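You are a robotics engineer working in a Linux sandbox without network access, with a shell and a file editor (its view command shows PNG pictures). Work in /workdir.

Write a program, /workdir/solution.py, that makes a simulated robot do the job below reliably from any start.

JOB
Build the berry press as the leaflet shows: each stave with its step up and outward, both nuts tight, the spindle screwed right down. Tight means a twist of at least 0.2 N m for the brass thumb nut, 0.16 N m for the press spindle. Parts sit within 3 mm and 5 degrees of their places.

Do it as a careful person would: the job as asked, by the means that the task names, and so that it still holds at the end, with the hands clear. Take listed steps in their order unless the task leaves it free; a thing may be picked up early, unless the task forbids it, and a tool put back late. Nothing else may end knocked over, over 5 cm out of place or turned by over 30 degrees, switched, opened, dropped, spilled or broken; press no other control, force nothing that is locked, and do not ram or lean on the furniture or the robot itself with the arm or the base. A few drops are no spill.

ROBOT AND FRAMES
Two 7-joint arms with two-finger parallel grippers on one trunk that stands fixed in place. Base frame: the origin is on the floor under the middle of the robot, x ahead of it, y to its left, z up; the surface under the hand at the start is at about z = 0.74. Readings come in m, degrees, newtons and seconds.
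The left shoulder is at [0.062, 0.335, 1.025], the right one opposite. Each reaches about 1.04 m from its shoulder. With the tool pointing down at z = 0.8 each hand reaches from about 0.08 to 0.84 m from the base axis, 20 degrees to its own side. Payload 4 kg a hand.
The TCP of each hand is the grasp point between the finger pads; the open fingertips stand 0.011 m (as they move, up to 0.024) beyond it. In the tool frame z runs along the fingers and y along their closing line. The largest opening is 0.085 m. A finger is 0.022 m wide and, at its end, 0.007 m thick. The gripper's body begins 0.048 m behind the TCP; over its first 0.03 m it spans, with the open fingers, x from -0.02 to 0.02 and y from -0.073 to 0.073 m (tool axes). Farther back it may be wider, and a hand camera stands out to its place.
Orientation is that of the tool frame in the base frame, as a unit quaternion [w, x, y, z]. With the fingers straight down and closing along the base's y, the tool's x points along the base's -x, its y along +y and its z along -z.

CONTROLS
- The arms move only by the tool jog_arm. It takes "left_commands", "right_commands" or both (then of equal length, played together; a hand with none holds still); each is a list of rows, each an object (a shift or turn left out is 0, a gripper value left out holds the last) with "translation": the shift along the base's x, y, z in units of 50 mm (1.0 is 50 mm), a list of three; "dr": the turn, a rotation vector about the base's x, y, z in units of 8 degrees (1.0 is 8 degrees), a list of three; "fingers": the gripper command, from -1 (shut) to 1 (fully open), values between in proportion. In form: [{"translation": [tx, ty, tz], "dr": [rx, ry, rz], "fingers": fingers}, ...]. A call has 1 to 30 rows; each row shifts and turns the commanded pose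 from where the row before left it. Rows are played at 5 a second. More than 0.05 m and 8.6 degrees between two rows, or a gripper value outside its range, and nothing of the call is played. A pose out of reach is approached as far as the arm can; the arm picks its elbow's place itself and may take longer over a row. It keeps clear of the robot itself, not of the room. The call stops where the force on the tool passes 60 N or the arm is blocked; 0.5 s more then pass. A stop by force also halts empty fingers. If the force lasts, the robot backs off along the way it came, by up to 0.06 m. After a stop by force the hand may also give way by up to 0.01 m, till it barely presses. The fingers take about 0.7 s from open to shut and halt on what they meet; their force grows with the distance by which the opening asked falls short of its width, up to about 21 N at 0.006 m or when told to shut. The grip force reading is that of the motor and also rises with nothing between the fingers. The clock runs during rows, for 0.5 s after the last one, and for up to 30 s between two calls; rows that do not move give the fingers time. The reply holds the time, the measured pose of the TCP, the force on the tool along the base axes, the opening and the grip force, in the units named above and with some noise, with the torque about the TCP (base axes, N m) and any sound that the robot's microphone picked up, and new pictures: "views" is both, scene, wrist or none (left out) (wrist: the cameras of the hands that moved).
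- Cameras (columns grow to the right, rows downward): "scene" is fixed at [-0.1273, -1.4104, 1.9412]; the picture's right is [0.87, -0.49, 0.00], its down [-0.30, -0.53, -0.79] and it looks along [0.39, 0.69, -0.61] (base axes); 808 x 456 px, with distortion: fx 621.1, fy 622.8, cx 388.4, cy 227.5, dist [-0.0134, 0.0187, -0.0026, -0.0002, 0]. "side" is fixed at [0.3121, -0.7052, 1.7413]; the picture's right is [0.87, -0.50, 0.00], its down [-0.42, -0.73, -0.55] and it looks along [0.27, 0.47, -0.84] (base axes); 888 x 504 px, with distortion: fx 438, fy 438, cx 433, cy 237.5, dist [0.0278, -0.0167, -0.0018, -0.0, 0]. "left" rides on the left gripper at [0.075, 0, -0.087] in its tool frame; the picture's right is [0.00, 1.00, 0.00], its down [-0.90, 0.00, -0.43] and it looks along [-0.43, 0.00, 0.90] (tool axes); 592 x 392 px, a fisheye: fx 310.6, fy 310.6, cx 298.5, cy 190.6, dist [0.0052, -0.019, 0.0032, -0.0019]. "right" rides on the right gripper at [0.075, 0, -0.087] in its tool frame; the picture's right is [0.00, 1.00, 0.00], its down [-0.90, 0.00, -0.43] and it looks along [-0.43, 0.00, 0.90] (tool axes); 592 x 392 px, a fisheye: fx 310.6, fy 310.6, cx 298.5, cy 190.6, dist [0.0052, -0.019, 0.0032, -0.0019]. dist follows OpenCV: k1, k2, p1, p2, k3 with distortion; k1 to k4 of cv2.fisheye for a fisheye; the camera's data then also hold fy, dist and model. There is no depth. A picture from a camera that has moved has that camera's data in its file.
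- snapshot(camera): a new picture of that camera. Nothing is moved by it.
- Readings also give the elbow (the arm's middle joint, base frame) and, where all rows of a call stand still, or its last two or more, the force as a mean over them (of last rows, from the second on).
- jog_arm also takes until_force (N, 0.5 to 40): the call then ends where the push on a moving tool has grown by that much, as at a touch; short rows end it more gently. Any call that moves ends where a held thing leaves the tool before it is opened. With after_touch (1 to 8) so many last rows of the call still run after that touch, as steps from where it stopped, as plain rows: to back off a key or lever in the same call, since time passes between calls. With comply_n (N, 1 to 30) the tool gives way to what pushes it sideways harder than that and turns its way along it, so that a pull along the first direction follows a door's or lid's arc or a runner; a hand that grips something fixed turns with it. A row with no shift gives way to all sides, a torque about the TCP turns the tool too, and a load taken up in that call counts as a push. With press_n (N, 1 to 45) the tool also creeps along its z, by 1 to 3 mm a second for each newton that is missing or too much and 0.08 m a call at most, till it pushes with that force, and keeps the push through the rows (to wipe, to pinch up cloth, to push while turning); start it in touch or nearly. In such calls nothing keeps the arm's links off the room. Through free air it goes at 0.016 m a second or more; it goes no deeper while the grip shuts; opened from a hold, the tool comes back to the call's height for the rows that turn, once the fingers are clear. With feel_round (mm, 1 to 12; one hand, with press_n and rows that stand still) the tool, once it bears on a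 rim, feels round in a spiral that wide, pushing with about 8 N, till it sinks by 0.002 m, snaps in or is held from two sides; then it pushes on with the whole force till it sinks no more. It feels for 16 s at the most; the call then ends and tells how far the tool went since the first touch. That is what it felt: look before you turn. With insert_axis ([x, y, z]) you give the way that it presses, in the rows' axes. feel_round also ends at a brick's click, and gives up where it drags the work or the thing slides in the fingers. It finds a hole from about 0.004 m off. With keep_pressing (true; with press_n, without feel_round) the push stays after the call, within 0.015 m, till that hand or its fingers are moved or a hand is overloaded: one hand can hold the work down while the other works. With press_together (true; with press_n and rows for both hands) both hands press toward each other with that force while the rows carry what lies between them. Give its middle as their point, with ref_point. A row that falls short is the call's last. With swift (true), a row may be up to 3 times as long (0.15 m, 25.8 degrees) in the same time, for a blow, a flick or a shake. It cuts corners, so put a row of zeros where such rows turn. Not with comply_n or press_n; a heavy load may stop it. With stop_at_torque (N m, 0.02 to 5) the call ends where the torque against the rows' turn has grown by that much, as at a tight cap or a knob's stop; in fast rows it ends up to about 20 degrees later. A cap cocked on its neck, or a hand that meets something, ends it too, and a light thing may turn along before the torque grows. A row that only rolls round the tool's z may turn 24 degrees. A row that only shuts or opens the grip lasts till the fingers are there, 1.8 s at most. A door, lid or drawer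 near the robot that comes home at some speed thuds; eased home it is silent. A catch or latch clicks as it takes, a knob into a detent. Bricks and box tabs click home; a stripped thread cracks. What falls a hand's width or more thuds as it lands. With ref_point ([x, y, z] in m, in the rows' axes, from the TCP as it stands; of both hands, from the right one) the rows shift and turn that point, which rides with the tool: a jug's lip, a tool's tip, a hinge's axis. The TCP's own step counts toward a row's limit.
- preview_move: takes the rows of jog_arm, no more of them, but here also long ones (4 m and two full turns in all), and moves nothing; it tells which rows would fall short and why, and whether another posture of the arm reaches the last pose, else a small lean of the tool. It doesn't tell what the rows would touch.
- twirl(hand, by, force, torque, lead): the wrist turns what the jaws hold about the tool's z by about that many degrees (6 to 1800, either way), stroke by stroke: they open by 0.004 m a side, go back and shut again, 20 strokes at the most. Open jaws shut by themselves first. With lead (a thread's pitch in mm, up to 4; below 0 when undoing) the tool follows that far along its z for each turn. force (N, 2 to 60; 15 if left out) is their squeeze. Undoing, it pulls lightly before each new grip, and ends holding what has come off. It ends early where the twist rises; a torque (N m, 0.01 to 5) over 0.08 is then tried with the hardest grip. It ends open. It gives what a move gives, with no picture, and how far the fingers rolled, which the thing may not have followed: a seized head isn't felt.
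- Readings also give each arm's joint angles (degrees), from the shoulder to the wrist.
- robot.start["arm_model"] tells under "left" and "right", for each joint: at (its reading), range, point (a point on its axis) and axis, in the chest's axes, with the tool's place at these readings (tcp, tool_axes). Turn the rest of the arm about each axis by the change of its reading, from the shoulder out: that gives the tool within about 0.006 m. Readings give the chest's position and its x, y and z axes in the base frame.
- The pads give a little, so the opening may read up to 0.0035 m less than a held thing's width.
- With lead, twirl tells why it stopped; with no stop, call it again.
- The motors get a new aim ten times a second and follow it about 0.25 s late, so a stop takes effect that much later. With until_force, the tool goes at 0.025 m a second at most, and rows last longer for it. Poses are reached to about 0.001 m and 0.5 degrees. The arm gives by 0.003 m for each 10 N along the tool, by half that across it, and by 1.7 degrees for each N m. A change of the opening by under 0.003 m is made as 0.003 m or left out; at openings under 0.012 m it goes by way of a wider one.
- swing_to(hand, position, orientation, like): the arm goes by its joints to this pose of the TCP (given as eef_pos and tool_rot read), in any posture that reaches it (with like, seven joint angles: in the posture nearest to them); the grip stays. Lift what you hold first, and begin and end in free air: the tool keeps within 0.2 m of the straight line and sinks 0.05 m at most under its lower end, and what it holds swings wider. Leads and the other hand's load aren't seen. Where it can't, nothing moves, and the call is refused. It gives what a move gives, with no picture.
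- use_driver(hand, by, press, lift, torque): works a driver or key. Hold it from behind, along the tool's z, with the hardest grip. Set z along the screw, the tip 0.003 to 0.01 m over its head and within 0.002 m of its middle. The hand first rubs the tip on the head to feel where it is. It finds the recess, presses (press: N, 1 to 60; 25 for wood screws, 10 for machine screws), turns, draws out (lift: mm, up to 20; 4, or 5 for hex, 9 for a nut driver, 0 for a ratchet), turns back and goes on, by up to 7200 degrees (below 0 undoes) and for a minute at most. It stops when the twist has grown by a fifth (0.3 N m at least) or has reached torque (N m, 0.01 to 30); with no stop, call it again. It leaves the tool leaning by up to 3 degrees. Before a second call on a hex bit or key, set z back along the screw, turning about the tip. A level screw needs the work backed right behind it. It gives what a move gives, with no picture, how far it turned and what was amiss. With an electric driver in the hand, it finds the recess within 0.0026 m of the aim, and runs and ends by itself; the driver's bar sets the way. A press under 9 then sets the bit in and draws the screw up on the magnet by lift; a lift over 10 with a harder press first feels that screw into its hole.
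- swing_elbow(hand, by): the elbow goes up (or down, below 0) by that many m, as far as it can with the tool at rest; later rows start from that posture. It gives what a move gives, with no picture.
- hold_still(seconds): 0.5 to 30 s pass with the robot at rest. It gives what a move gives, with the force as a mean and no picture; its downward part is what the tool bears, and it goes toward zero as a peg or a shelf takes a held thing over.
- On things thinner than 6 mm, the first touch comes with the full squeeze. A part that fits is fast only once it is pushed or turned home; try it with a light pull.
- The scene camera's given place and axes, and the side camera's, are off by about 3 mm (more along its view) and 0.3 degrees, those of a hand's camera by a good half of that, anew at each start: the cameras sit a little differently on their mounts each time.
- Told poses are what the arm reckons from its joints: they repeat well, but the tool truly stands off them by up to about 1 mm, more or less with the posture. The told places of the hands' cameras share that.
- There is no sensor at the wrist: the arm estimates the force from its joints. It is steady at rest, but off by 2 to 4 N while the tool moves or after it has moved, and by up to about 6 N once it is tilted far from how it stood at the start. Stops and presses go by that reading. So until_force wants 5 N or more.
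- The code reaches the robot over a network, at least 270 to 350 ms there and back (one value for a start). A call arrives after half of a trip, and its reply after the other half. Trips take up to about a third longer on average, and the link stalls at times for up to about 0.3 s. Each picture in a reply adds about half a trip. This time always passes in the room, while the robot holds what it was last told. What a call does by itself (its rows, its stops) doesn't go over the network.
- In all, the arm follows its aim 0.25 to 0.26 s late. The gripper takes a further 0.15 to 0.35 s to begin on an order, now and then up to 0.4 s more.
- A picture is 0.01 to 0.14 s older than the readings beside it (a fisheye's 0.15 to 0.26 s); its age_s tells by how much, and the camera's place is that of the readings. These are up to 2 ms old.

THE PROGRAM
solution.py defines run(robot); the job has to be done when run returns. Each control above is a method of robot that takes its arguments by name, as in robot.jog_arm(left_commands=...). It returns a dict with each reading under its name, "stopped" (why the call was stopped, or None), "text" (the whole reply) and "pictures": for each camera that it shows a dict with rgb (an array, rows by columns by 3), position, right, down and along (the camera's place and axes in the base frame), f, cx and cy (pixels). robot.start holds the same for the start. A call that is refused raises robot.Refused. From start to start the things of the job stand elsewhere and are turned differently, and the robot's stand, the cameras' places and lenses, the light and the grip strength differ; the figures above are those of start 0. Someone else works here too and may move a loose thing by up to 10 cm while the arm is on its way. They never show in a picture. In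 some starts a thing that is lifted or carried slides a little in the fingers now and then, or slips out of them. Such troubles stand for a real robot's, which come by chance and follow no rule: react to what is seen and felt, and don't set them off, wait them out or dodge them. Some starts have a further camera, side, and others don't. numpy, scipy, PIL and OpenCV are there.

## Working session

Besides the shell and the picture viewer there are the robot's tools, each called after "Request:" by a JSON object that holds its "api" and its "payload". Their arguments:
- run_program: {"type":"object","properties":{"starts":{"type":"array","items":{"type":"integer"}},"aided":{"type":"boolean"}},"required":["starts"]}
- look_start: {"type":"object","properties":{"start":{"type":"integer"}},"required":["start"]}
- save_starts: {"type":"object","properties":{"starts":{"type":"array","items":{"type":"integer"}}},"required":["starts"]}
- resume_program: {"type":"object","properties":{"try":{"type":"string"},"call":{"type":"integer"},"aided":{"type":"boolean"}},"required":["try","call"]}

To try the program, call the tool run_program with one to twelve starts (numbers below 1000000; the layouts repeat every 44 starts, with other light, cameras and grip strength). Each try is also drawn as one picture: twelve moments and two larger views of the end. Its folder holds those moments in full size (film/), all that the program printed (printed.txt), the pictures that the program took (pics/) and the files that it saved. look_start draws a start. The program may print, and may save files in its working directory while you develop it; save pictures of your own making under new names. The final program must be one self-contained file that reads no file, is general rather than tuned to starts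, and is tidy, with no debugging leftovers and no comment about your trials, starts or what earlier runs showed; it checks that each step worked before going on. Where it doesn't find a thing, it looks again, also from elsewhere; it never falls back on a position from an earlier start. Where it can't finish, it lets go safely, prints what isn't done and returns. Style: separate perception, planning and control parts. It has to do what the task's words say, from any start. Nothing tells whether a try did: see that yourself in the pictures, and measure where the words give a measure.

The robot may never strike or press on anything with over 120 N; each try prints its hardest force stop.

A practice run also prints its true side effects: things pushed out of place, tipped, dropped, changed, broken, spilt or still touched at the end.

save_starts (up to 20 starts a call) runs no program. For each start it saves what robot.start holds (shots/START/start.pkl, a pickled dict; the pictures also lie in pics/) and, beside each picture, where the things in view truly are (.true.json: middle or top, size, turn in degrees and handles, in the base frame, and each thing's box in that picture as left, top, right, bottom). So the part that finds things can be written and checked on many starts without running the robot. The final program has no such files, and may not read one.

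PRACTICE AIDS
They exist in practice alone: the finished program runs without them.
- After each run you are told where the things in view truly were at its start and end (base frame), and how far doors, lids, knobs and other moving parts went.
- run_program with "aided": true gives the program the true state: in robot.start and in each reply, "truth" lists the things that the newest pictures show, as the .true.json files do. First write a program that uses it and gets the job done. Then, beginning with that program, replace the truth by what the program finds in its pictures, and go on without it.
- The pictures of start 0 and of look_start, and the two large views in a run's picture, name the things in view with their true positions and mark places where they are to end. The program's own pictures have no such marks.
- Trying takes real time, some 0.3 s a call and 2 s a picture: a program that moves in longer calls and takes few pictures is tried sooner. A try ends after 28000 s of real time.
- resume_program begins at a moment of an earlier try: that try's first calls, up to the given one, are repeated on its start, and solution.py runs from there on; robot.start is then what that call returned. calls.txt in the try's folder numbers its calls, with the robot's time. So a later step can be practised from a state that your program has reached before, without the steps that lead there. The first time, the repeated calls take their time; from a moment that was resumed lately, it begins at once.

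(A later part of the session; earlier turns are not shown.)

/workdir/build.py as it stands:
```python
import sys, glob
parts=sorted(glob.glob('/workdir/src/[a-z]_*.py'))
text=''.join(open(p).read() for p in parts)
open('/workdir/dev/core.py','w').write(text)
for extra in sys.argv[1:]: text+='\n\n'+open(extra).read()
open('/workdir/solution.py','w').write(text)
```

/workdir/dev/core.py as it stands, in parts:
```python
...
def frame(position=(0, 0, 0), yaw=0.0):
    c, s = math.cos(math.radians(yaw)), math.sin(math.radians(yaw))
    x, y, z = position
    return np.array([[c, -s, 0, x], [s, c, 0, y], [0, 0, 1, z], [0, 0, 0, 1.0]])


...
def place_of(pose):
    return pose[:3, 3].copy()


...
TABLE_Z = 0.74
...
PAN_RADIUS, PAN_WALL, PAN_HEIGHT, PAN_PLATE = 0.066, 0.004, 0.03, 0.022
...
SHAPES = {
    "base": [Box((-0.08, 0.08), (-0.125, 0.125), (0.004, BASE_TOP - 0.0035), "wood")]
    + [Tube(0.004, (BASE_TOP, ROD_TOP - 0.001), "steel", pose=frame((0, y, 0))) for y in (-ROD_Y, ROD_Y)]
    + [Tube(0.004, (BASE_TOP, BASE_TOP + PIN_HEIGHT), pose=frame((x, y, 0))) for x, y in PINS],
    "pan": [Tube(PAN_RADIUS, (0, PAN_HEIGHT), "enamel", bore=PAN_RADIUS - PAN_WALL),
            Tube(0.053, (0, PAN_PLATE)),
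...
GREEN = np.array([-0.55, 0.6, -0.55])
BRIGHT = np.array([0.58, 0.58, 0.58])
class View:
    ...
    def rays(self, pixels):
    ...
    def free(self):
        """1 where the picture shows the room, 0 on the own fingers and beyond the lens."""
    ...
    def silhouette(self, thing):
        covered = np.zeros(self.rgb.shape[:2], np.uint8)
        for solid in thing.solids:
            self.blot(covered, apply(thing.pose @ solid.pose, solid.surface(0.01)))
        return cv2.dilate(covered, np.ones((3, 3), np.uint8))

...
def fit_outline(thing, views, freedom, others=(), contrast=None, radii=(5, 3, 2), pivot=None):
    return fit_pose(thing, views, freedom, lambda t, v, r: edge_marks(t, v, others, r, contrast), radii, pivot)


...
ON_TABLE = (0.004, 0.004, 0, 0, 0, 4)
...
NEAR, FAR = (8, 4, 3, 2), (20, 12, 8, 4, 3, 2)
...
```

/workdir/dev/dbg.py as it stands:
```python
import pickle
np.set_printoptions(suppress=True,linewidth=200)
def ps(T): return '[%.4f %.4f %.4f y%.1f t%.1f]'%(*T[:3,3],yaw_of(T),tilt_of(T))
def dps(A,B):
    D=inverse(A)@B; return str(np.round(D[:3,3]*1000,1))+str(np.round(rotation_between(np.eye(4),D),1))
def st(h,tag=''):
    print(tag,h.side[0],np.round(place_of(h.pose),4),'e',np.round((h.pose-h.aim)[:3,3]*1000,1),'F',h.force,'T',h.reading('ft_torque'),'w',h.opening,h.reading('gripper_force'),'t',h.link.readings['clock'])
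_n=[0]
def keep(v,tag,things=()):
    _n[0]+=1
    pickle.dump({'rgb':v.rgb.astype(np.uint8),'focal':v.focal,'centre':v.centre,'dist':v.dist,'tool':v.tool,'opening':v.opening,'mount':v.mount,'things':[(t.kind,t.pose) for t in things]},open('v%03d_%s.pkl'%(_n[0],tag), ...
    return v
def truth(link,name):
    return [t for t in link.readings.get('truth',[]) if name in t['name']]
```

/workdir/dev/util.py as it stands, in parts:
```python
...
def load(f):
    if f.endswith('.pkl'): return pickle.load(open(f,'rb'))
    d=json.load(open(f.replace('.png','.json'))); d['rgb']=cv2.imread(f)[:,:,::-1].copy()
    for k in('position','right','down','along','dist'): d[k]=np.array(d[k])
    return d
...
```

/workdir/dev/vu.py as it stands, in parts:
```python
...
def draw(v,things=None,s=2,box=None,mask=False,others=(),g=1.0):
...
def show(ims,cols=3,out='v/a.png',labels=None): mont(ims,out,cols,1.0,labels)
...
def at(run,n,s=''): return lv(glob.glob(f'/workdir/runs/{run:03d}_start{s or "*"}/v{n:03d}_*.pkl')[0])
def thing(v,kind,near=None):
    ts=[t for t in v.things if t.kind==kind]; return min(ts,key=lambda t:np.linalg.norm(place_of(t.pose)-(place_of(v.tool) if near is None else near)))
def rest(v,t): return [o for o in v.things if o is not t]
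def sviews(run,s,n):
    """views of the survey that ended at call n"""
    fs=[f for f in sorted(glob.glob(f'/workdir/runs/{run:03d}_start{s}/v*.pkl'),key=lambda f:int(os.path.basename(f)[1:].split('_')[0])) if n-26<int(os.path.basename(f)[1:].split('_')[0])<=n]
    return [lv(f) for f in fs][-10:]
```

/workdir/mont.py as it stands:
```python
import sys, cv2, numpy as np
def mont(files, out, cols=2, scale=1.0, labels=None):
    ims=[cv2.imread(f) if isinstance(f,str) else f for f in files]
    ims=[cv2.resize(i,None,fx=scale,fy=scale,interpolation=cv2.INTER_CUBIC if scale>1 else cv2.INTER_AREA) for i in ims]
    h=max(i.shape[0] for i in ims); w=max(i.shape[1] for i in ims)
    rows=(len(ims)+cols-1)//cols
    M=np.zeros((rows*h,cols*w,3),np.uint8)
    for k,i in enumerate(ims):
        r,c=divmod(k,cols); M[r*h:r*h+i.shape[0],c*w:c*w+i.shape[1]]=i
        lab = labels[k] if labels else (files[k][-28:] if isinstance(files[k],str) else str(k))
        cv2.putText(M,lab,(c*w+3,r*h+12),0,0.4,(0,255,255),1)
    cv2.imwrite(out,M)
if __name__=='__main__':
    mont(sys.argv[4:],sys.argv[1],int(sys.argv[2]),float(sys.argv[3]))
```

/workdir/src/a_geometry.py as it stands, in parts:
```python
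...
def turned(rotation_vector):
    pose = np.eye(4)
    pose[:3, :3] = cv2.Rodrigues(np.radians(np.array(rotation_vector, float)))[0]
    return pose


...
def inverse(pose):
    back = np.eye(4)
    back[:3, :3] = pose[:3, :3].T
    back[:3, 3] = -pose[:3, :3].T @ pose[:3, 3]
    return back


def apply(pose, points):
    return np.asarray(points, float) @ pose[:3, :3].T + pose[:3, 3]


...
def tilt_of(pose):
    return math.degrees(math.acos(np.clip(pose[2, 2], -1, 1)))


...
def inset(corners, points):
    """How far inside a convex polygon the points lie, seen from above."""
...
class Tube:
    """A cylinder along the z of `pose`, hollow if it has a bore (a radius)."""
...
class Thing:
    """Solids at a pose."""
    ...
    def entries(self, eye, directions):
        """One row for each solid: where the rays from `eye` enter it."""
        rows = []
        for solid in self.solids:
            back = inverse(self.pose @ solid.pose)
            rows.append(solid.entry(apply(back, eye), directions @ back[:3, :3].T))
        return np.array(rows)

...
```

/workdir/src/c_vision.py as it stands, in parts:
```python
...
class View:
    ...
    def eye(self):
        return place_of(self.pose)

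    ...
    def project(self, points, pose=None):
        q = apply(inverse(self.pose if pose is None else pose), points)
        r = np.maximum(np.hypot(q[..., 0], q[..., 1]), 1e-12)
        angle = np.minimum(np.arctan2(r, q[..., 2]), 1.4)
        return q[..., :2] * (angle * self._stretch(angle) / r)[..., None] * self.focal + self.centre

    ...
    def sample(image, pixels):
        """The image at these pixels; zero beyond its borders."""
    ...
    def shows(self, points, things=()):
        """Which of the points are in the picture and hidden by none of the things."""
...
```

View /workdir/v/a.png

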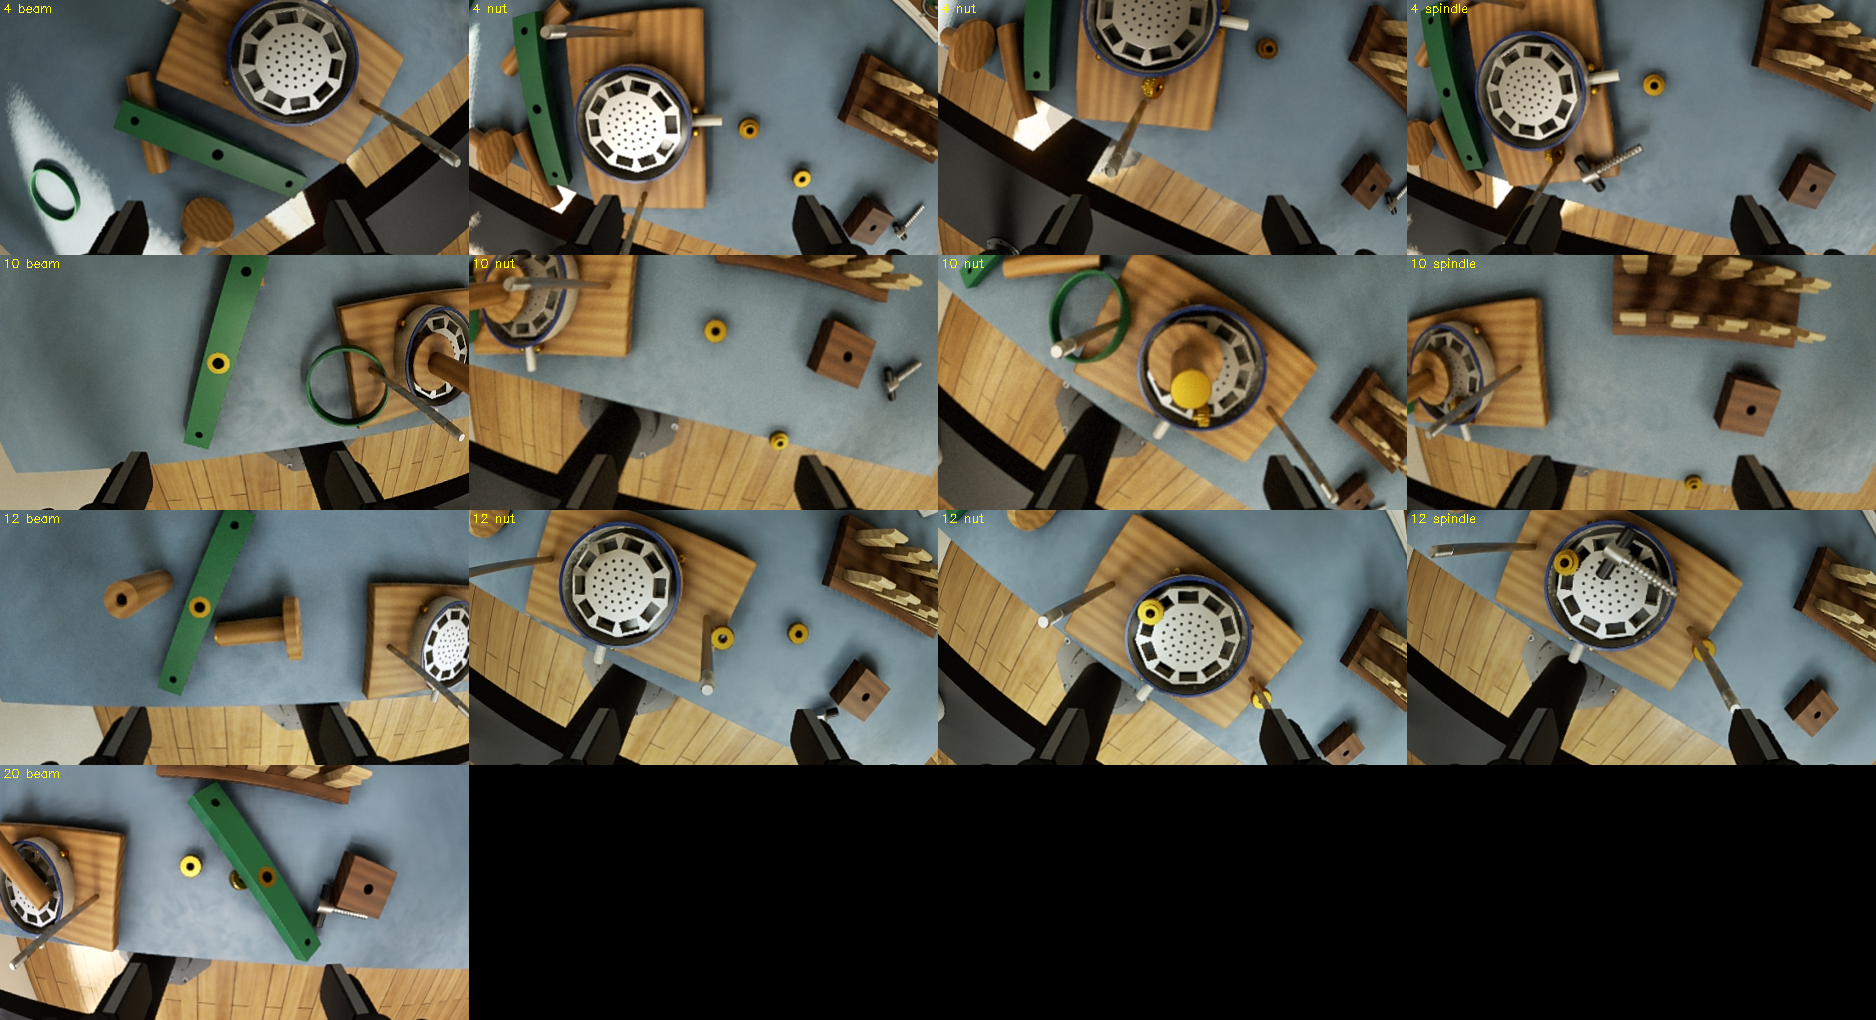

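```bash
cd /workdir
for d in runs/049_* runs/05[678]_*; do grep -v TRUTH $d/log.txt | python3 -c "
import sys,re
prev=''
for l in sys.stdin:
    if '== step' in l: prev=l.strip()
    m=re.search(r'locate (\w+) \d \[\s*(\S+)\s+(\S+)\s+\S+\s*\].* ([\d.]+) \d+ <measure',l)
    if m and (abs(float(m[2]))+abs(float(m[3]))>14) : print('$(basename $d)',prev[:40],'|',l.strip()[:90])
    if 'not seen where' in l and 'base' not in l: print('$(basename $d)',prev[:40],'|',l.strip()[:110])
    if re.search(r'\] survey \w',l) and 'step 0' not in prev: print('$(basename $d)    ',l.strip()[:150])
"; done | grep -v "^057\|^058.*survey" | head -50
```

```text
049_start2     [73] survey beam[0.4674 0.0634 0.7400 y68.0 t0.0] MISSING []
049_start2 [394] == step 14 the hoop | [403] TROUBLE the hoop is not seen where it was < fit_hoop obtain take reach_for measure
049_start2 [430] == step 14 the hoop | [440] TROUBLE the hoop is not seen where it was < fit_hoop obtain take reach_for measure
049_start2     [614] survey beam[0.4961 -0.5020 0.7400 y0.4 t0.0] MISSING []
049_start2     [687] survey nut 1[0.3999 -0.1393 0.7400 y0.0 t0.0] MISSING []
049_start2     [780] survey nut 2[0.5002 -0.1792 0.7400 y0.0 t0.0] MISSING []
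049_start2     [823] survey nut 2[0.4994 -0.1807 0.7400 y-0.0 t0.0] MISSING []
056_start10 [945] == step 19 starting nut 1 | [954] TROUBLE the nut 1 is not seen where it was < start_nut obtain take reach_for measure
056_start10     [981] survey nut 1[0.4560 -0.3698 0.7400 y0.2 t0.0] MISSING []
056_start20     [74] survey beam[0.5049 0.0033 0.7400 y80.4 t0.0] MISSING []
056_start22     [83] survey pan[0.6701 0.1373 0.7400 y176.5 t0.0] MISSING []
056_start22 [605] == step 9 the stave in slot 9 | [608] TROUBLE the stave 10 is not seen where it was < obtain set_aside take reach_for measure
056_start22 [635] == step 9 the stave in slot 9 | [638] TROUBLE the stave 10 is not seen where it was < obtain set_aside take reach_for measure
056_start22     [762] survey stave 10[0.5541 -0.1505 0.7500 y-109.2 t90.0] MISSING []
056_start8     [118] survey pan[0.6447 0.1199 0.7400 y175.5 t0.0] MISSING []
058_start20 [220] == step 3 checking the cameras | [389] TROUBLE the nut 2 is not seen where it was < _data obtain take reach_for measure
058_start20 [220] == step 3 checking the cameras | [400] TROUBLE the nut 2 is not seen where it was < _data obtain take reach_for measure
058_start20 [220] == step 3 checking the cameras | [407] locate spindle 1 [ -0.3 -15.5  -5. ][-13.7   0.    0.8] 0.14 210 <measure
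058_start20 [220] == step 3 checking the cameras | [407] TROUBLE the spindle is not seen where it was < obtain set_aside take reach_for measure
058_start4 [90] == step 2 the pan | [100] locate pan 1 [ -4.2 -12.3   0. ][ 0.  0. 11.] 0.08 72 <measure
058_start4 [90] == step 2 the pan | [100] TROUBLE the pan is not seen where it was < insert obtain take reach_for measure
058_start4 [213] == step 3 checking the cameras | [240] TROUBLE the hoop is not seen where it was < _data obtain take reach_for measure
```

```bash
cd /workdir; python3 build.py; grep -v TRUTH runs/058_start4/log.txt | grep -B4 -A2 "hoop is not seen" | cut -c1-170; cd dev; cat > t1.py <<'E'
from vu import *
v=at(58,240,4); t=thing(v,'hoop')
for c in (GREEN,None,-BRIGHT):
    for r in (NEAR,FAR):
        f=fit_outline(t,[v],ON_TABLE,rest(v,t),c,r,frame(place_of(t.pose))); print(dps(t.pose,f.pose),'%.2f'%f.support,f.count)
show([draw(v,[t],2,box=(place_of(t.pose),150,110))],1)
E
python3 t1.py
```

```text
[230] mount [-0.9  1.9 -2.6][-0.1 -0.  -0. ] [0.4409 -0.0802 0.7680 y-65.8 t0.0]
[231] saved 3 clock 558.6 real 249
[237] locate pan 2 [-0.  -0.4  0. ][0. 0. 0.] 1.00 144 <measure
[240] locate hoop 1 [-0.2 -2.9  0. ][ 0.   0.  -0.2] 0.34 288 <measure
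[240] TROUBLE the hoop is not seen where it was < _data obtain take reach_for measure
[241] touch [0. 0. 0.] False went -0.1 [0.5371 0.3629 0.8239 y0.7 t179.8] [ 0.7 -0.1  1.8]
[243] touch [0. 0. 0.] False went 0.1 [0.2387 -0.4991 1.0798 y-44.8 t179.7] [-1.3  1.   1.5]
[ 0.1 -2.5  0. ][0. 0. 0.] 0.34 288
[-0.2 -2.9  0. ][ 0.   0.  -0.2] 0.34 288
[ 0.6 -1.1  0. ][ 0.   0.  -1.3] 0.51 290
[-3.2 -1.1  0. ][0.  0.  0.6] 0.61 287
[ 0.5 -1.1  0. ][ 0.   0.  -1.6] 0.46 292
[ 0.1 -2.7  0. ][0.  0.  1.3] 0.38 288
```

View /workdir/v/a.png

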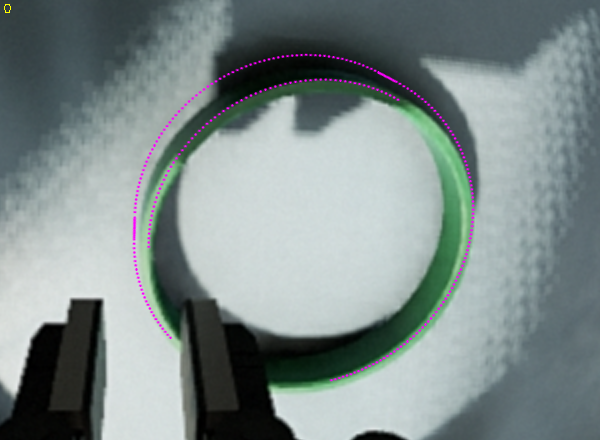

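```bash
cd /workdir; sed -n 131,271p src/a_geometry.py | grep -v "^$" | sed -n 50,125p; cd dev; cat > col.py <<'E'
from vu import *
import collections
def chroma(view):
    log=np.log(cv2.GaussianBlur(view.rgb,(0,0),0.7)+6)
    c=np.dstack([log[...,0]-log[...,2],log[...,1]-(log[...,0]+log[...,2])/2]); free=view.free>0
    bl=free&(c[...,0]<np.percentile(c[...,0][free],25))
    return c-np.median(c[bl],axis=0),np.median(c[bl],axis=0),log.mean(axis=2)-np.median(log.mean(axis=2)[bl])
def labels(view,things):
    depth=np.full(view.free.shape,np.inf); lab=np.full(view.free.shape,-1)
    for i,t in enumerate(things):
        r,c=np.nonzero(view.silhouette(t)*(view.free>0))
        if not len(r): continue
        d=t.entries(view.eye,view.rays(np.stack([c,r],1))).min(axis=0); m=d<depth[r,c]; depth[r[m],c[m]]=d[m]; lab[r[m],c[m]]=i
    return lab,depth
if __name__=='__main__':
  for s in (4,6,7,8,10,11,12,15,20,22,27,30):
    d=pickle.load(open(f'runs/056_start{s}/s_0.pkl','rb')); things=[Thing(k,p) for k,p in d['things'].values()]
    vs=sviews(56,s,28); D=collections.defaultdict(list); offs=[]
    for v in vs:
        c,o,b=chroma(v); lab,_=labels(v,things); offs.append(o)
        for k in set(t.kind for t in things):
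            m=np.isin(lab,[i for i,t in enumerate(things) if t.kind==k]).astype(np.uint8); m=cv2.erode(m,np.ones((5,5)))>0
            D[k].append(np.column_stack([c[m],b[m]]))
    out=''
    for k in ('stave','base','post','rack','pan','beam','nut','spindle'):
        a=np.vstack(D[k]); 
        if len(a)<10: out+=' %s -'%k; continue
        q=np.percentile(a,[10,50,90],axis=0); out+=' %s %3.0f-%3.0f/%3.0f-%2.0f'%(k[:3],*(100*q[[0,2],0]),*(100*q[[0,2],1]))
    print('%2d'%s,np.round(np.median(offs[:4],axis=0),2),np.round(np.median(offs[-4:],axis=0),2),out)
E
python3 col.py
```

```text
    def distance(self, points):
        r = np.hypot(points[..., 0], points[..., 1])
        across = np.maximum(r - self.radius, self.bore - r) if self.bore else r - self.radius
        over = np.abs(points[..., 2]) - self.half[2]
        return np.hypot(np.maximum(across, 0), np.maximum(over, 0)) + np.minimum(np.maximum(across, over), 0)
    def entry(self, origin, directions):
        near, far = _slab(origin[2], directions[:, 2], self.half[2])
        a, b = _barrel(origin, directions, self.radius)
        near, far = np.maximum(near, a), np.minimum(far, b)
        if self.bore:
            a, b = _barrel(origin, directions, self.bore)
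            near = np.where((a < near) & (near < b), b, near)
        return np.where((near < far) & (far > 0), near, np.inf)
    @functools.lru_cache(maxsize=2000)
    def surface(self, spacing):
        radii = steps(self.bore, self.radius, spacing)
        heights = steps(-self.half[2], self.half[2], spacing)
        circles = {(r, z) for r in radii for z in (heights[0], heights[-1])} | {(self.radius, z) for z in heights}
        return np.vstack([ring(r, z, max(1 if r == 0 else 6, int(2 * np.pi * r / spacing)))
                          for r, z in sorted(circles)])
    def outline(self, eye, spacing):
        rows = []
        level = math.hypot(eye[0], eye[1])
        for z in (-self.half[2], self.half[2]):
            cap_seen = eye[2] * np.sign(z) > self.half[2]
            for radius, sense in ((self.radius, 1), (self.bore, -1)):
                if radius == 0 or (sense < 0 and not cap_seen):
                    continue
                for out in ring(1.0, 0.0, max(16, int(2 * np.pi * radius / spacing))):
                    wall_seen = sense * (out @ eye - radius) > 0
                    point, tangent = radius * out + z * UP, np.array([-out[1], out[0], 0.0])
                    if cap_seen and (not wall_seen or (sense < 0 and self.bore < 0.01)):
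                        rows.append((point, tangent, -sense * out))
                    elif wall_seen and not cap_seen:
                        rows.append((point, tangent, -np.sign(z) * UP))
        if level > self.radius:
            spread = math.degrees(math.acos(self.radius / level))
            for out in (heading(bearing(eye) + spread), heading(bearing(eye) - spread)):
                rows += [(self.radius * out + z * UP, UP, -out)
                         for z in 0.85 * steps(-self.half[2], self.half[2], spacing)]
        return np.array(rows).reshape(-1, 3, 3)
class Thing:
    """Solids at a pose."""
    def __init__(self, kind, pose, solids=None):
        self.kind, self.pose = kind, pose
        self.solids = SHAPES[kind] if solids is None else solids
    def at(self, pose):
        return Thing(self.kind, pose, self.solids)
    def distance(self, points):
        return np.min([s.distance(apply(inverse(self.pose @ s.pose), points)) for s in self.solids], axis=0)
    def entries(self, eye, directions):
        """One row for each solid: where the rays from `eye` enter it."""
        rows = []
        for solid in self.solids:
            back = inverse(self.pose @ solid.pose)
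            rows.append(solid.entry(apply(back, eye), directions @ back[:3, :3].T))
        return np.array(rows)
    def surface(self, spacing=0.008):
        return np.vstack([apply(self.pose @ s.pose, s.surface(spacing)) for s in self.solids])
def joined(main, *more):
    """Several things as one, at the pose of the first."""
    solids = list(main.solids)
    for thing in more:
        for solid in map(copy.copy, thing.solids):
            solid.pose = inverse(main.pose) @ thing.pose @ solid.pose
            solids.append(solid)
    return Thing(main.kind, main.pose, solids)
 4 [-0.22  0.06] [-0.18  0.05]  sta  81-138/  7-17 bas  97-136/  5-12 pos  79-140/  1-13 rac 102-156/ -7- 7 pan  29- 66/ -4- 5 bea  -3- 46/ 21-60 nut 148-231/ 29-58 spi  29- 56/ -3- 1
 6 [-0.22  0.07] [-0.19  0.07]  sta  71-115/  7-12 bas  95-129/  7-13 pos  93-144/  4-14 rac  82-152/ -4- 9 pan  28- 64/ -4- 4 bea  -5- 50/ 38-63 nut  86-233/ 14-59 spi  20- 49/ -4- 1
 7 [-0.24  0.01] [-0.22  0.01]  sta  67-112/  6-11 bas  92-118/  7-12 pos  83-128/  3-11 rac 103-147/ -4- 6 pan  29- 55/ -3- 1 bea -13- 21/ 23-63 nut  93-231/ 16-57 spi  27- 47/ -4- 0
 8 [-0.23  0.06] [-0.27  0.07]  sta  67-117/  6-12 bas  82-119/  6-14 pos 102-135/  6-13 rac  85-148/ -4- 7 pan  26- 58/ -4- 3 bea  -5- 21/ 35-60 nut  99-227/ 25-57 spi  28- 47/ -4- 0
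10 [-0.13  0.07] [-0.12  0.07]  sta  71-129/  7-15 bas  99-128/  9-15 pos  97-148/  3-16 rac  97-158/ -3-11 pan  30- 66/ -3- 5 bea  -6- 28/ 22-64 nut 104-231/ 21-61 spi  24- 54/ -4- 2
11 [-0.26  0.03] [-0.27  0.02]  sta  70-122/  6-12 bas  93-121/  7-12 pos  98-137/  3-13 rac  98-151/ -4- 6 pan  31- 60/ -3- 2 bea  -6- 24/ 18-62 nut  92-230/ 21-58 spi  28- 45/ -4--0
12 [-0.28  0.06] [-0.25  0.07]  sta  65-120/  6-13 bas  94-125/  7-13 pos 105-140/  4-13 rac 100-159/ -2-11 pan  32- 69/ -3- 5 bea  -7- 26/ 29-64 nut 108-233/ 22-58 spi  27- 51/ -4- 1
15 [-0.16  0.03] [-0.21  0.04]  sta  62-112/  7-13 bas  88-119/  8-15 pos  93-145/  4-14 rac 103-149/ -1- 8 pan  27- 62/ -3- 3 bea  -5- 41/ 35-59 nut  38-231/ -0-59 spi  25- 50/ -3- 2
20 [-0.29  0.03] [-0.23  0.03]  sta  68-108/  6-10 bas  94-124/  7-12 pos  97-137/  4-12 rac  97-150/ -4- 6 pan  27- 61/ -5- 3 bea  -7- 25/ 24-62 nut 104-231/ 17-57 spi  26- 49/ -4--1
22 [-0.25  0.05] [-0.29  0.04]  sta  80-115/  6-11 bas 115-138/  8-13 pos 109-151/  5-14 rac 124-172/ -4-11 pan  31- 74/ -5- 4 bea -12- 28/ 24-71 nut 106-235/ 17-55 spi  28- 52/ -4- 0
27 [-0.16  0.04] [-0.18  0.05]  sta  81-126/  7-14 bas 104-130/  8-13 pos  89-136/  3-13 rac 104-156/ -3- 8 pan  19- 57/ -5- 2 bea  -7- 25/ 22-66 nut  71-230/ 13-57 spi  26- 54/ -4- 1
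30 [-0.2   0.04] [-0.25  0.04]  sta  73-111/  7-11 bas  98-126/  8-13 pos  91-137/  3-12 rac 104-155/ -2- 8 pan  28- 59/ -4- 3 bea  -6- 31/ 17-64 nut  66-229/ 12-58 spi  28- 56/ -3- 1
```

```bash
cd /workdir; sed -n 235,262p src/c_vision.py; sed -n 1,25p src/a_geometry.py; cat > dev/hunt.py <<'E'
from vu import *
SHAPES['pan'].append(Tube(PAN_RADIUS,(0,0.003)))
COLOUR = {"stave": (0.88, 0.09, 0.22, 0.04), "post": (1.15, 0.08, 0.22, 0.05), "stamp": (1.15, 0.08, 0.22, 0.06),
          "hoop": (0.1, 0.42, 0.22, 0.16), "beam": (0.1, 0.42, 0.22, 0.16), "nut": (1.7, 0.38, 0.5, 0.15),
          "spindle": (0.38, -0.02, 0.12, 0.035), "pan": (0.45, 0.0, 0.17, 0.045)}

def tints(view):
    log = np.log(cv2.GaussianBlur(view.rgb, (0, 0), 0.7) + 6)
    tint = np.dstack([log[..., 0] - log[..., 2], log[..., 1] - (log[..., 0] + log[..., 2]) / 2])
    free = view.free > 0
    return tint - np.median(tint[free & (tint[..., 0] < np.percentile(tint[free][:, 0], 25))], axis=0)

def expected(view, things, table):
    """For each pixel: how far off the known scene is there, and which kind of thing it shows."""
    rays = view.rays(np.dstack(np.indices(view.free.shape)[::-1]))
    depth = (TABLE_Z - view.eye[2]) / np.minimum(rays[..., 2], -1e-3)
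    kinds = np.where(inset(table, view.eye + depth[..., None] * rays) > 0.002, "table", "").astype("U8")
    for thing in things:
        area = view.silhouette(thing) > 0
        entry = np.full(depth.shape, np.inf)
        entry[area] = thing.entries(view.eye, rays[area]).min(axis=0)
        kinds[entry < depth] = thing.kind
        depth = np.minimum(depth, entry)
    return (depth * view.free * (kinds != "") * (kinds != "leaflet")).astype(np.float32), kinds

def votes(view, kind, depth, kinds):
    tint = tints(view)
    unlike = np.full(depth.shape, 9.0)
    for known in np.unique(kinds[depth > 0]):
        area = (kinds == known) & (depth > 0)
        low, middle, high = np.percentile(tint[area], (20, 50, 80), axis=0)
        unlike[area] = np.sum(((tint[area] - middle) / (0.6 * (high - low) + (0.03, 0.01))) ** 2, axis=1)
    like = np.sum(((tint - COLOUR[kind][:2]) / COLOUR[kind][2:]) ** 2, axis=2)
    return np.clip((np.minimum(unlike, 9) - like) / 4, -1, 1).astype(np.float32)

@functools.lru_cache(maxsize=None)
def probes(kind):
    thing, rng = Thing(kind, np.eye(4)), np.random.default_rng(0)
    surface = thing.surface()
    points = rng.uniform(surface.min(axis=0) - 0.012, surface.max(axis=0) + 0.012, (20000, 3))
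    distance = thing.distance(points)
    return points[distance < 0][:60], points[(distance > 0.005) & (distance < 0.012)][:60]

class Hunt:
    def __init__(self, views, kind, others, table):
        self.views, self.kind, self.others = views, kind, others
        self.rng = np.random.default_rng(0)
        self.maps = []
        for view in views:
            depth, kinds = expected(view, others, table)
            self.maps.append(np.dstack([depth, votes(view, kind, depth, kinds)]))

    def evidence(self, points):
        total, count, least = -0.5, 1, 1
        for view, image in zip(self.views, self.maps):
            depth, vote = np.moveaxis(view.sample(image, view.project(points)), -1, 0)
            seen = depth > np.linalg.norm(points - view.eye, axis=-1)
            total, count, least = total + seen * vote, count + seen, np.minimum(least, np.where(seen, vote, 1))
        return total / count, np.minimum(least, total / count)

    def score(self, turns, places):
        inside, outside = (np.einsum("nij,kj->nki", turns.as_matrix(), points) + places[:, None] for points in probes(self.kind))
        return self.evidence(inside)[0].mean(axis=1) - np.maximum(self.evidence(outside)[1], 0).mean(axis=1)

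    def seeds(self):
        points = []
        for view, image in zip(self.views, self.maps):
            rows, columns = np.nonzero(cv2.erode(((image[..., 1] > 0.5) & (image[..., 0] > 0)).astype(np.uint8), np.ones((2, 2))))
            if len(rows):
                chosen = self.rng.integers(len(rows), size=10000)
                rows, columns = rows[chosen], columns[chosen]
                reach = image[rows, columns, 0] - 0.12 * self.rng.random(len(rows)) ** 2
                points.append(view.eye + reach[:, None] * view.rays(np.stack([columns, rows], axis=1)))
        points = np.vstack(points)
        return points, self.evidence(points)[0]

    def guess(self, seeds):
        inside = probes(self.kind)[0]; middle = inside.mean(axis=0)
        turns = Rotation.random(1500, self.rng)
        places = seeds[self.rng.integers(len(seeds), size=1500)] - turns.apply(inside[self.rng.integers(len(inside), size=1500)])
        for spread in (1, 1, 0.7, 0.5, 0.35, 0.25, 0.15):
            best = np.argsort(-self.score(turns, places))[:25].repeat(20)
            noise = spread * self.rng.normal(size=(500, 6)) * (np.arange(500) % 20 > 0)[:, None]
            centres = places[best] + turns[best].apply(middle) + 0.007 * noise[:, :3]
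            turns = Rotation.from_rotvec(0.2 * noise[:, 3:]) * turns[best]
            places = centres - turns.apply(middle)
        scores = self.score(turns, places); k = scores.argmax()
        return scores[k], Thing(self.kind, frame(places[k]) @ turned(turns[k].as_rotvec(degrees=True)))

    def guesses(self, count=3):
        points, weights = self.seeds()
        for _ in range(count):
            best = points[weights.argmax()]
            near = np.linalg.norm(points - best, axis=1) < 0.05
            score, thing = self.guess(points[near & (weights > weights.max() - 0.3)])
            yield score, thing
            weights[(thing.distance(points) < 0.012) | (np.linalg.norm(points - best, axis=1) < 0.02)] = -1
E
cat > dev/t2.py <<'E'
from hunt import *
import re,time,ast
NM={'pan':'juice pan','hoop':'green hoop','stamp':'press stamp','post':'press post','stave':'basket stave'}
def case(run,s):
    L=open(f'runs/{run:03d}_start{s}/log.txt').read()
    T=ast.literal_eval(re.findall(r'TRUTH (.*)',L)[-1]); n=int(re.findall(r'\[(\d+)\] survey',L)[-1])
    vs=sviews(run,s,n); d=pickle.load(open(f'runs/{run:03d}_start{s}/s_data.pkl','rb'))
    return vs,[t for t in vs[-1].things],d['scene']['table'],T,re.findall(r'DROP (\w+)',L),[int(n) for n in re.findall(r'\[(\d+)\] LOOKED',L)]
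def centre(t): p=t.surface(); q=apply(inverse(t.pose),p); return apply(t.pose,(q.min(axis=0)+q.max(axis=0))/2)
def vs_truth(t,T):
    c=centre(t); C=[x for x in T if x[0]==NM.get(t.kind)]
    if not C: return str(np.round(c,3))+' t%.0f'%tilt_of(t.pose)
    x=min(C,key=lambda x:np.linalg.norm(c-x[1])); return 'e%.0f z%.0f t%.0f/%d'%(1000*np.linalg.norm(c-x[1]),1000*(x[1][2]-0.74),tilt_of(t.pose),x[3])
if __name__=='__main__':
  for s in [int(a) for a in sys.argv[1:]]:
    vs,known,table,T,drops,ns=case(57,s); t0=time.time()
    H=Hunt(vs,'stave',known,table); t1=time.time()
    G=list(H.guesses(8)); print(s,'%.0f %.0f'%(t1-t0,time.time()-t1),' | '.join('%.2f %s'%(a,vs_truth(t,T)) for a,t in G))
E
cd dev; (python3 t2.py 4 10 12 & python3 t2.py 15 20; wait)
```

```text
        for scale in (0.6 * radius, 0.4 * radius, 0.25 * radius, 0.25 * radius):
            miss = misses(state)
            slopes = np.stack([(misses(state + 1e-3 * np.eye(6)[k]) - miss) / 1e-3 for k in free], axis=1)
            weighted = slopes * (weights / (1 + (miss / scale) ** 2) ** 2)[:, None]
            state[free] -= np.linalg.solve(weighted.T @ slopes + np.eye(len(free)), weighted.T @ miss + state[free])
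        support = float(np.mean((np.abs(misses(state)) < 1.0) & (weights > 0.2)))
    return Fit(motion(state) @ thing.pose, support, count)


def fit_outline(thing, views, freedom, others=(), contrast=None, radii=(5, 3, 2), pivot=None):
    return fit_pose(thing, views, freedom, lambda t, v, r: edge_marks(t, v, others, r, contrast), radii, pivot)


def fit_holes(pan, views, freedom, others=(), radii=(3, 2), pivot=None):
    return fit_pose(pan, views, freedom, lambda t, v, r: spot_marks(t, v, others, r, PAN_HOLES, 0.003), radii, pivot)


def search_holes(pan, view):
    """The pan, shifted by up to 15 mm and turned by up to 24 degrees so that its holes fall on dark spots."""
    depth = np.clip(spot_map(view, 0.003, place_of(pan.pose)), -0.05, 0.08) * view.free
    span = np.arange(-0.015, 0.0151, 0.00075)
    shifts = np.stack(np.meshgrid(span, span, [0]), axis=-1).reshape(-1, 1, 3)
    turns = np.arange(-24, 25, 2)
    scores = np.array([view.sample(depth, view.project(apply(pan.pose, shifts + apply(frame(yaw=turn), PAN_HOLES)))).sum(axis=1)
                       for turn in turns])
    turn, shift = np.unravel_index(scores.argmax(), scores.shape)
    return pan.at(pan.pose @ frame(shifts[shift, 0], turns[turn]))
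"""Builds the berry press shown on the leaflet.

The file has five parts: geometry (frames, solids, the parts' shapes), perception,
planning, control, and the job's steps. Lengths are in m, angles in degrees, and
poses are 4 x 4 matrices in the base frame.
"""
import contextlib
import copy
import functools
import itertools
import math

import cv2
import numpy as np
from scipy.optimize import least_squares
from scipy.spatial import cKDTree
from scipy.spatial.transform import Rotation

# =====================================================================================
# Geometry
# =====================================================================================

UP = np.array([0.0, 0.0, 1.0])


15 1 5 0.82 e5 z6 t93/90 | 0.79 e3 z6 t94/90 | 0.82 e7 z6 t90/90 | 0.79 e8 z10 t90/90 | 0.59 e7 z21 t68/118 | 0.63 e5 z47 t4/0 | 0.70 e3 z34 t84/90 | 0.77 e9 z6 t89/90
20 1 5 0.83 e7 z6 t88/90 | 0.82 e4 z6 t92/90 | 0.80 e5 z6 t91/90 | 0.73 e3 z47 t3/0 | 0.31 e8 z53 t177/7 | 0.81 e11 z6 t85/90 | 0.27 e4 z61 t85/83 | 0.13 e27 z61 t101/83
4 1 5 0.80 e7 z6 t90/90 | 0.72 e7 z6 t88/90 | 0.52 e4 z71 t178/0 | -0.02 e110 z79 t89/0 | 0.15 e388 z6 t93/90 | 0.72 e8 z6 t88/90 | 0.50 e17 z71 t2/0 | 0.36 e31 z97 t112/0
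10 1 5 0.84 e7 z6 t92/90 | 0.56 e26 z34 t112/90 | 0.68 e4 z47 t2/0 | 0.53 e26 z34 t105/90 | 0.52 e20 z52 t4/0 | 0.49 e15 z34 t54/90 | 0.49 e28 z34 t91/90 | 0.43 e51 z34 t116/90
12 1 4 0.79 e2 z6 t91/90 | 0.80 e11 z6 t91/90 | 0.80 e7 z6 t91/90 | 0.81 e8 z6 t94/90 | 0.76 e12 z6 t90/90 | 0.62 e18 z10 t92/90 | 0.62 e3 z10 t86/90 | 0.67 e27 z6 t88/90
```

```bash
cd /workdir; python3 - <<'E'
s=open('dev/hunt.py').read()
s=s.replace("[:60], points[(distance > 0.005) & (distance < 0.012)][:60]","[:120], points[(distance > 0.004) & (distance < 0.012)][:120]").replace("(1, 1, 0.7, 0.5, 0.35, 0.25, 0.15)","(1, 1, 1, 0.7, 0.7, 0.5, 0.35, 0.25, 0.15)")
s+='''
    def find(self, count=3):
        best, best_merit = None, 0.0
        for score, guess in self.guesses(count):
            if score > 0.1 and score + 1 > best_merit:
                fit = locate_free(guess, self.views, self.others)
                self.log.append('%.2f+%.2f'%(score,fit.support))
                if fit.count >= 12 and score + fit.support > best_merit:
                    best, best_merit = guess.at(fit.pose), score + fit.support
        return best

def middle_of(thing):
    points = thing.at(np.eye(4)).surface()
    return frame((points.min(axis=0) + points.max(axis=0)) / 2)

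ROLLS = {"stave": [(0, 0, a) for a in (0, 45, 90, 135)], "beam": [(a, 0, 0) for a in (0, 45, 90, 135)],
         "spindle": [(0, 0, a) for a in (0, 45, 90, 135)], "nut": [(0, 0, 0), (90, 0, 0), (0, 90, 0), (45, 45, 0), (45, -45, 0)]}
FLIPS = {"stave": [(180, 0, 0), (0, 180, 0), (0, 0, 180)], "nut": [(180, 0, 0)]}

def locate_free(thing, views, others):
    """Fits a part that may lie in any pose, trying the ways round that its bulk leaves open."""
    middle = middle_of(thing)
    def sight(view):
        return view.shows(thing.surface(), others).mean() / np.linalg.norm(view.eye - place_of(thing.pose))
    views = sorted(views, key=sight)[-5:]
    def best_of(pose, turns, freedom, radii):
        poses = [pose @ middle @ turned(turn) for turn in turns]
        return max((fit_outline(thing.at(pose @ inverse(middle)), views, freedom, others, None, radii, pose) for pose in poses),
                   key=lambda fit: fit.support)
    fit = best_of(thing.pose, ROLLS.get(thing.kind, [(0, 0, 0)]), (0.006, 0.006, 0.008, 8, 8, 15), (10, 6, 4, 3, 2))
    return best_of(fit.pose, [(0, 0, 0), *FLIPS.get(thing.kind, [])], (0.002, 0.002, 0.004, 2, 2, 5), (4, 3, 2))
'''
open('dev/hunt.py','w').write(s)
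s=open('dev/t2.py').read()
s=s[:s.index("if __name__")]+'''
if __name__=='__main__':
  run=int(sys.argv[1])
  for s in [int(a) for a in sys.argv[2:]]:
    vs,known,table,T,drops,ns=case(run,s); t0=time.time(); out=[]; F=[]
    for kind in drops:
        H=Hunt(vs,kind,known+F,table); H.log=[]; t=H.find()
        out.append('%s %s %s'%(kind,' '.join(H.log).replace('0.','.'),vs_truth(t,T) if t else 'NONE'))
        if t: F.append(t)
    pickle.dump([(t.kind,t.pose) for t in F],open(f'/tmp/f{run}_{s}.pkl','wb'))
    print(s,'%.0fs'%(time.time()-t0),*out,sep='\\n   ')
'''
open('dev/t2.py','w').write(s)
E
cd dev; (python3 t2.py 57 4 10 12 >/tmp/o1 & python3 t2.py 57 15 20 >/tmp/o2; wait); cat /tmp/o1 /tmp/o2
```

```text
4
   32s
   stave .77+.78 .69+.83 e2 z6 t80/90
   stave .69+.83 e2 z6 t88/90
   stave .50+.90 e0 z71 t0/0
   stave .57+.95 e0 z71 t1/0
   stave  NONE
   stave  NONE
10
   42s
   stave .81+.68 .55+.56 .69+.91 e2 z47 t1/0
   stave .81+.68 .52+.59 .53+.93 e3 z6 t88/90
   stave .55+.57 .53+.93 .47+.49 e2 z52 t1/0
   stave .48+.49 .55+.57 .53+.57 e22 z34 t109/90
   stave .12+.95 .12+.94 e65 z34 t89/90
   stave  NONE
12
   39s
   stave .77+.66 .78+.81 .77+.73 e2 z6 t88/90
   stave .79+.66 .80+.69 .74+.79 e2 z6 t89/90
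   stave .78+.66 .79+.72 .62+.65 e11 z6 t94/90
   stave .79+.66 .63+.66 .62+.59 e4 z6 t93/90
   stave .62+.67 .62+.59 e17 z10 t79/90
   stave  NONE
15
   43s
   stave .79+.86 .78+.79 .77+.82 e0 z6 t91/90
   stave .76+.79 .78+.90 e2 z10 t90/90
   stave .78+.83 .63+.87 e2 z6 t90/90
   stave .54+.82 .62+.88 .70+.95 e1 z34 t90/90
   stave .69+.87 e1 z47 t1/0
   stave .53+.82 .51+.76 e3 z21 t61/118
20
   39s
   stave .82+.80 .80+.66 .78+.68 e3 z6 t89/90
   stave .80+.66 .78+.72 .71+.82 e2 z47 t0/0
   stave .79+.66 .77+.71 e3 z6 t92/90
   stave .79+.61 .79+.67 e5 z6 t91/90
   stave .28+.81 e2 z53 t6/7
   stave  NONE
```

```bash
cd /workdir/dev; cat > t3.py <<'E'
from t2 import *
run=int(sys.argv[1]); ims=[]
for spec in sys.argv[2:]:
    s,*idx=[int(a) for a in spec.split(',')]
    vs,known,table,T,drops,ns=case(run,s); F=[Thing(k,p) for k,p in pickle.load(open(f'/tmp/f{run}_{s}.pkl','rb'))]
    c=place_of(thing(vs[-1],'base').pose)+(0.03,-0.04,0.04)
    for v in sorted(vs,key=lambda v:np.linalg.norm(v.project(c)-(296,170))+900*np.linalg.norm(v.eye-c))[:4]:
        ims.append(draw(v,F,2,box=(c,115,90),others=known))
show(ims,4)
E
python3 t3.py 57 4 10 12 20
```

```text
(no output)
```

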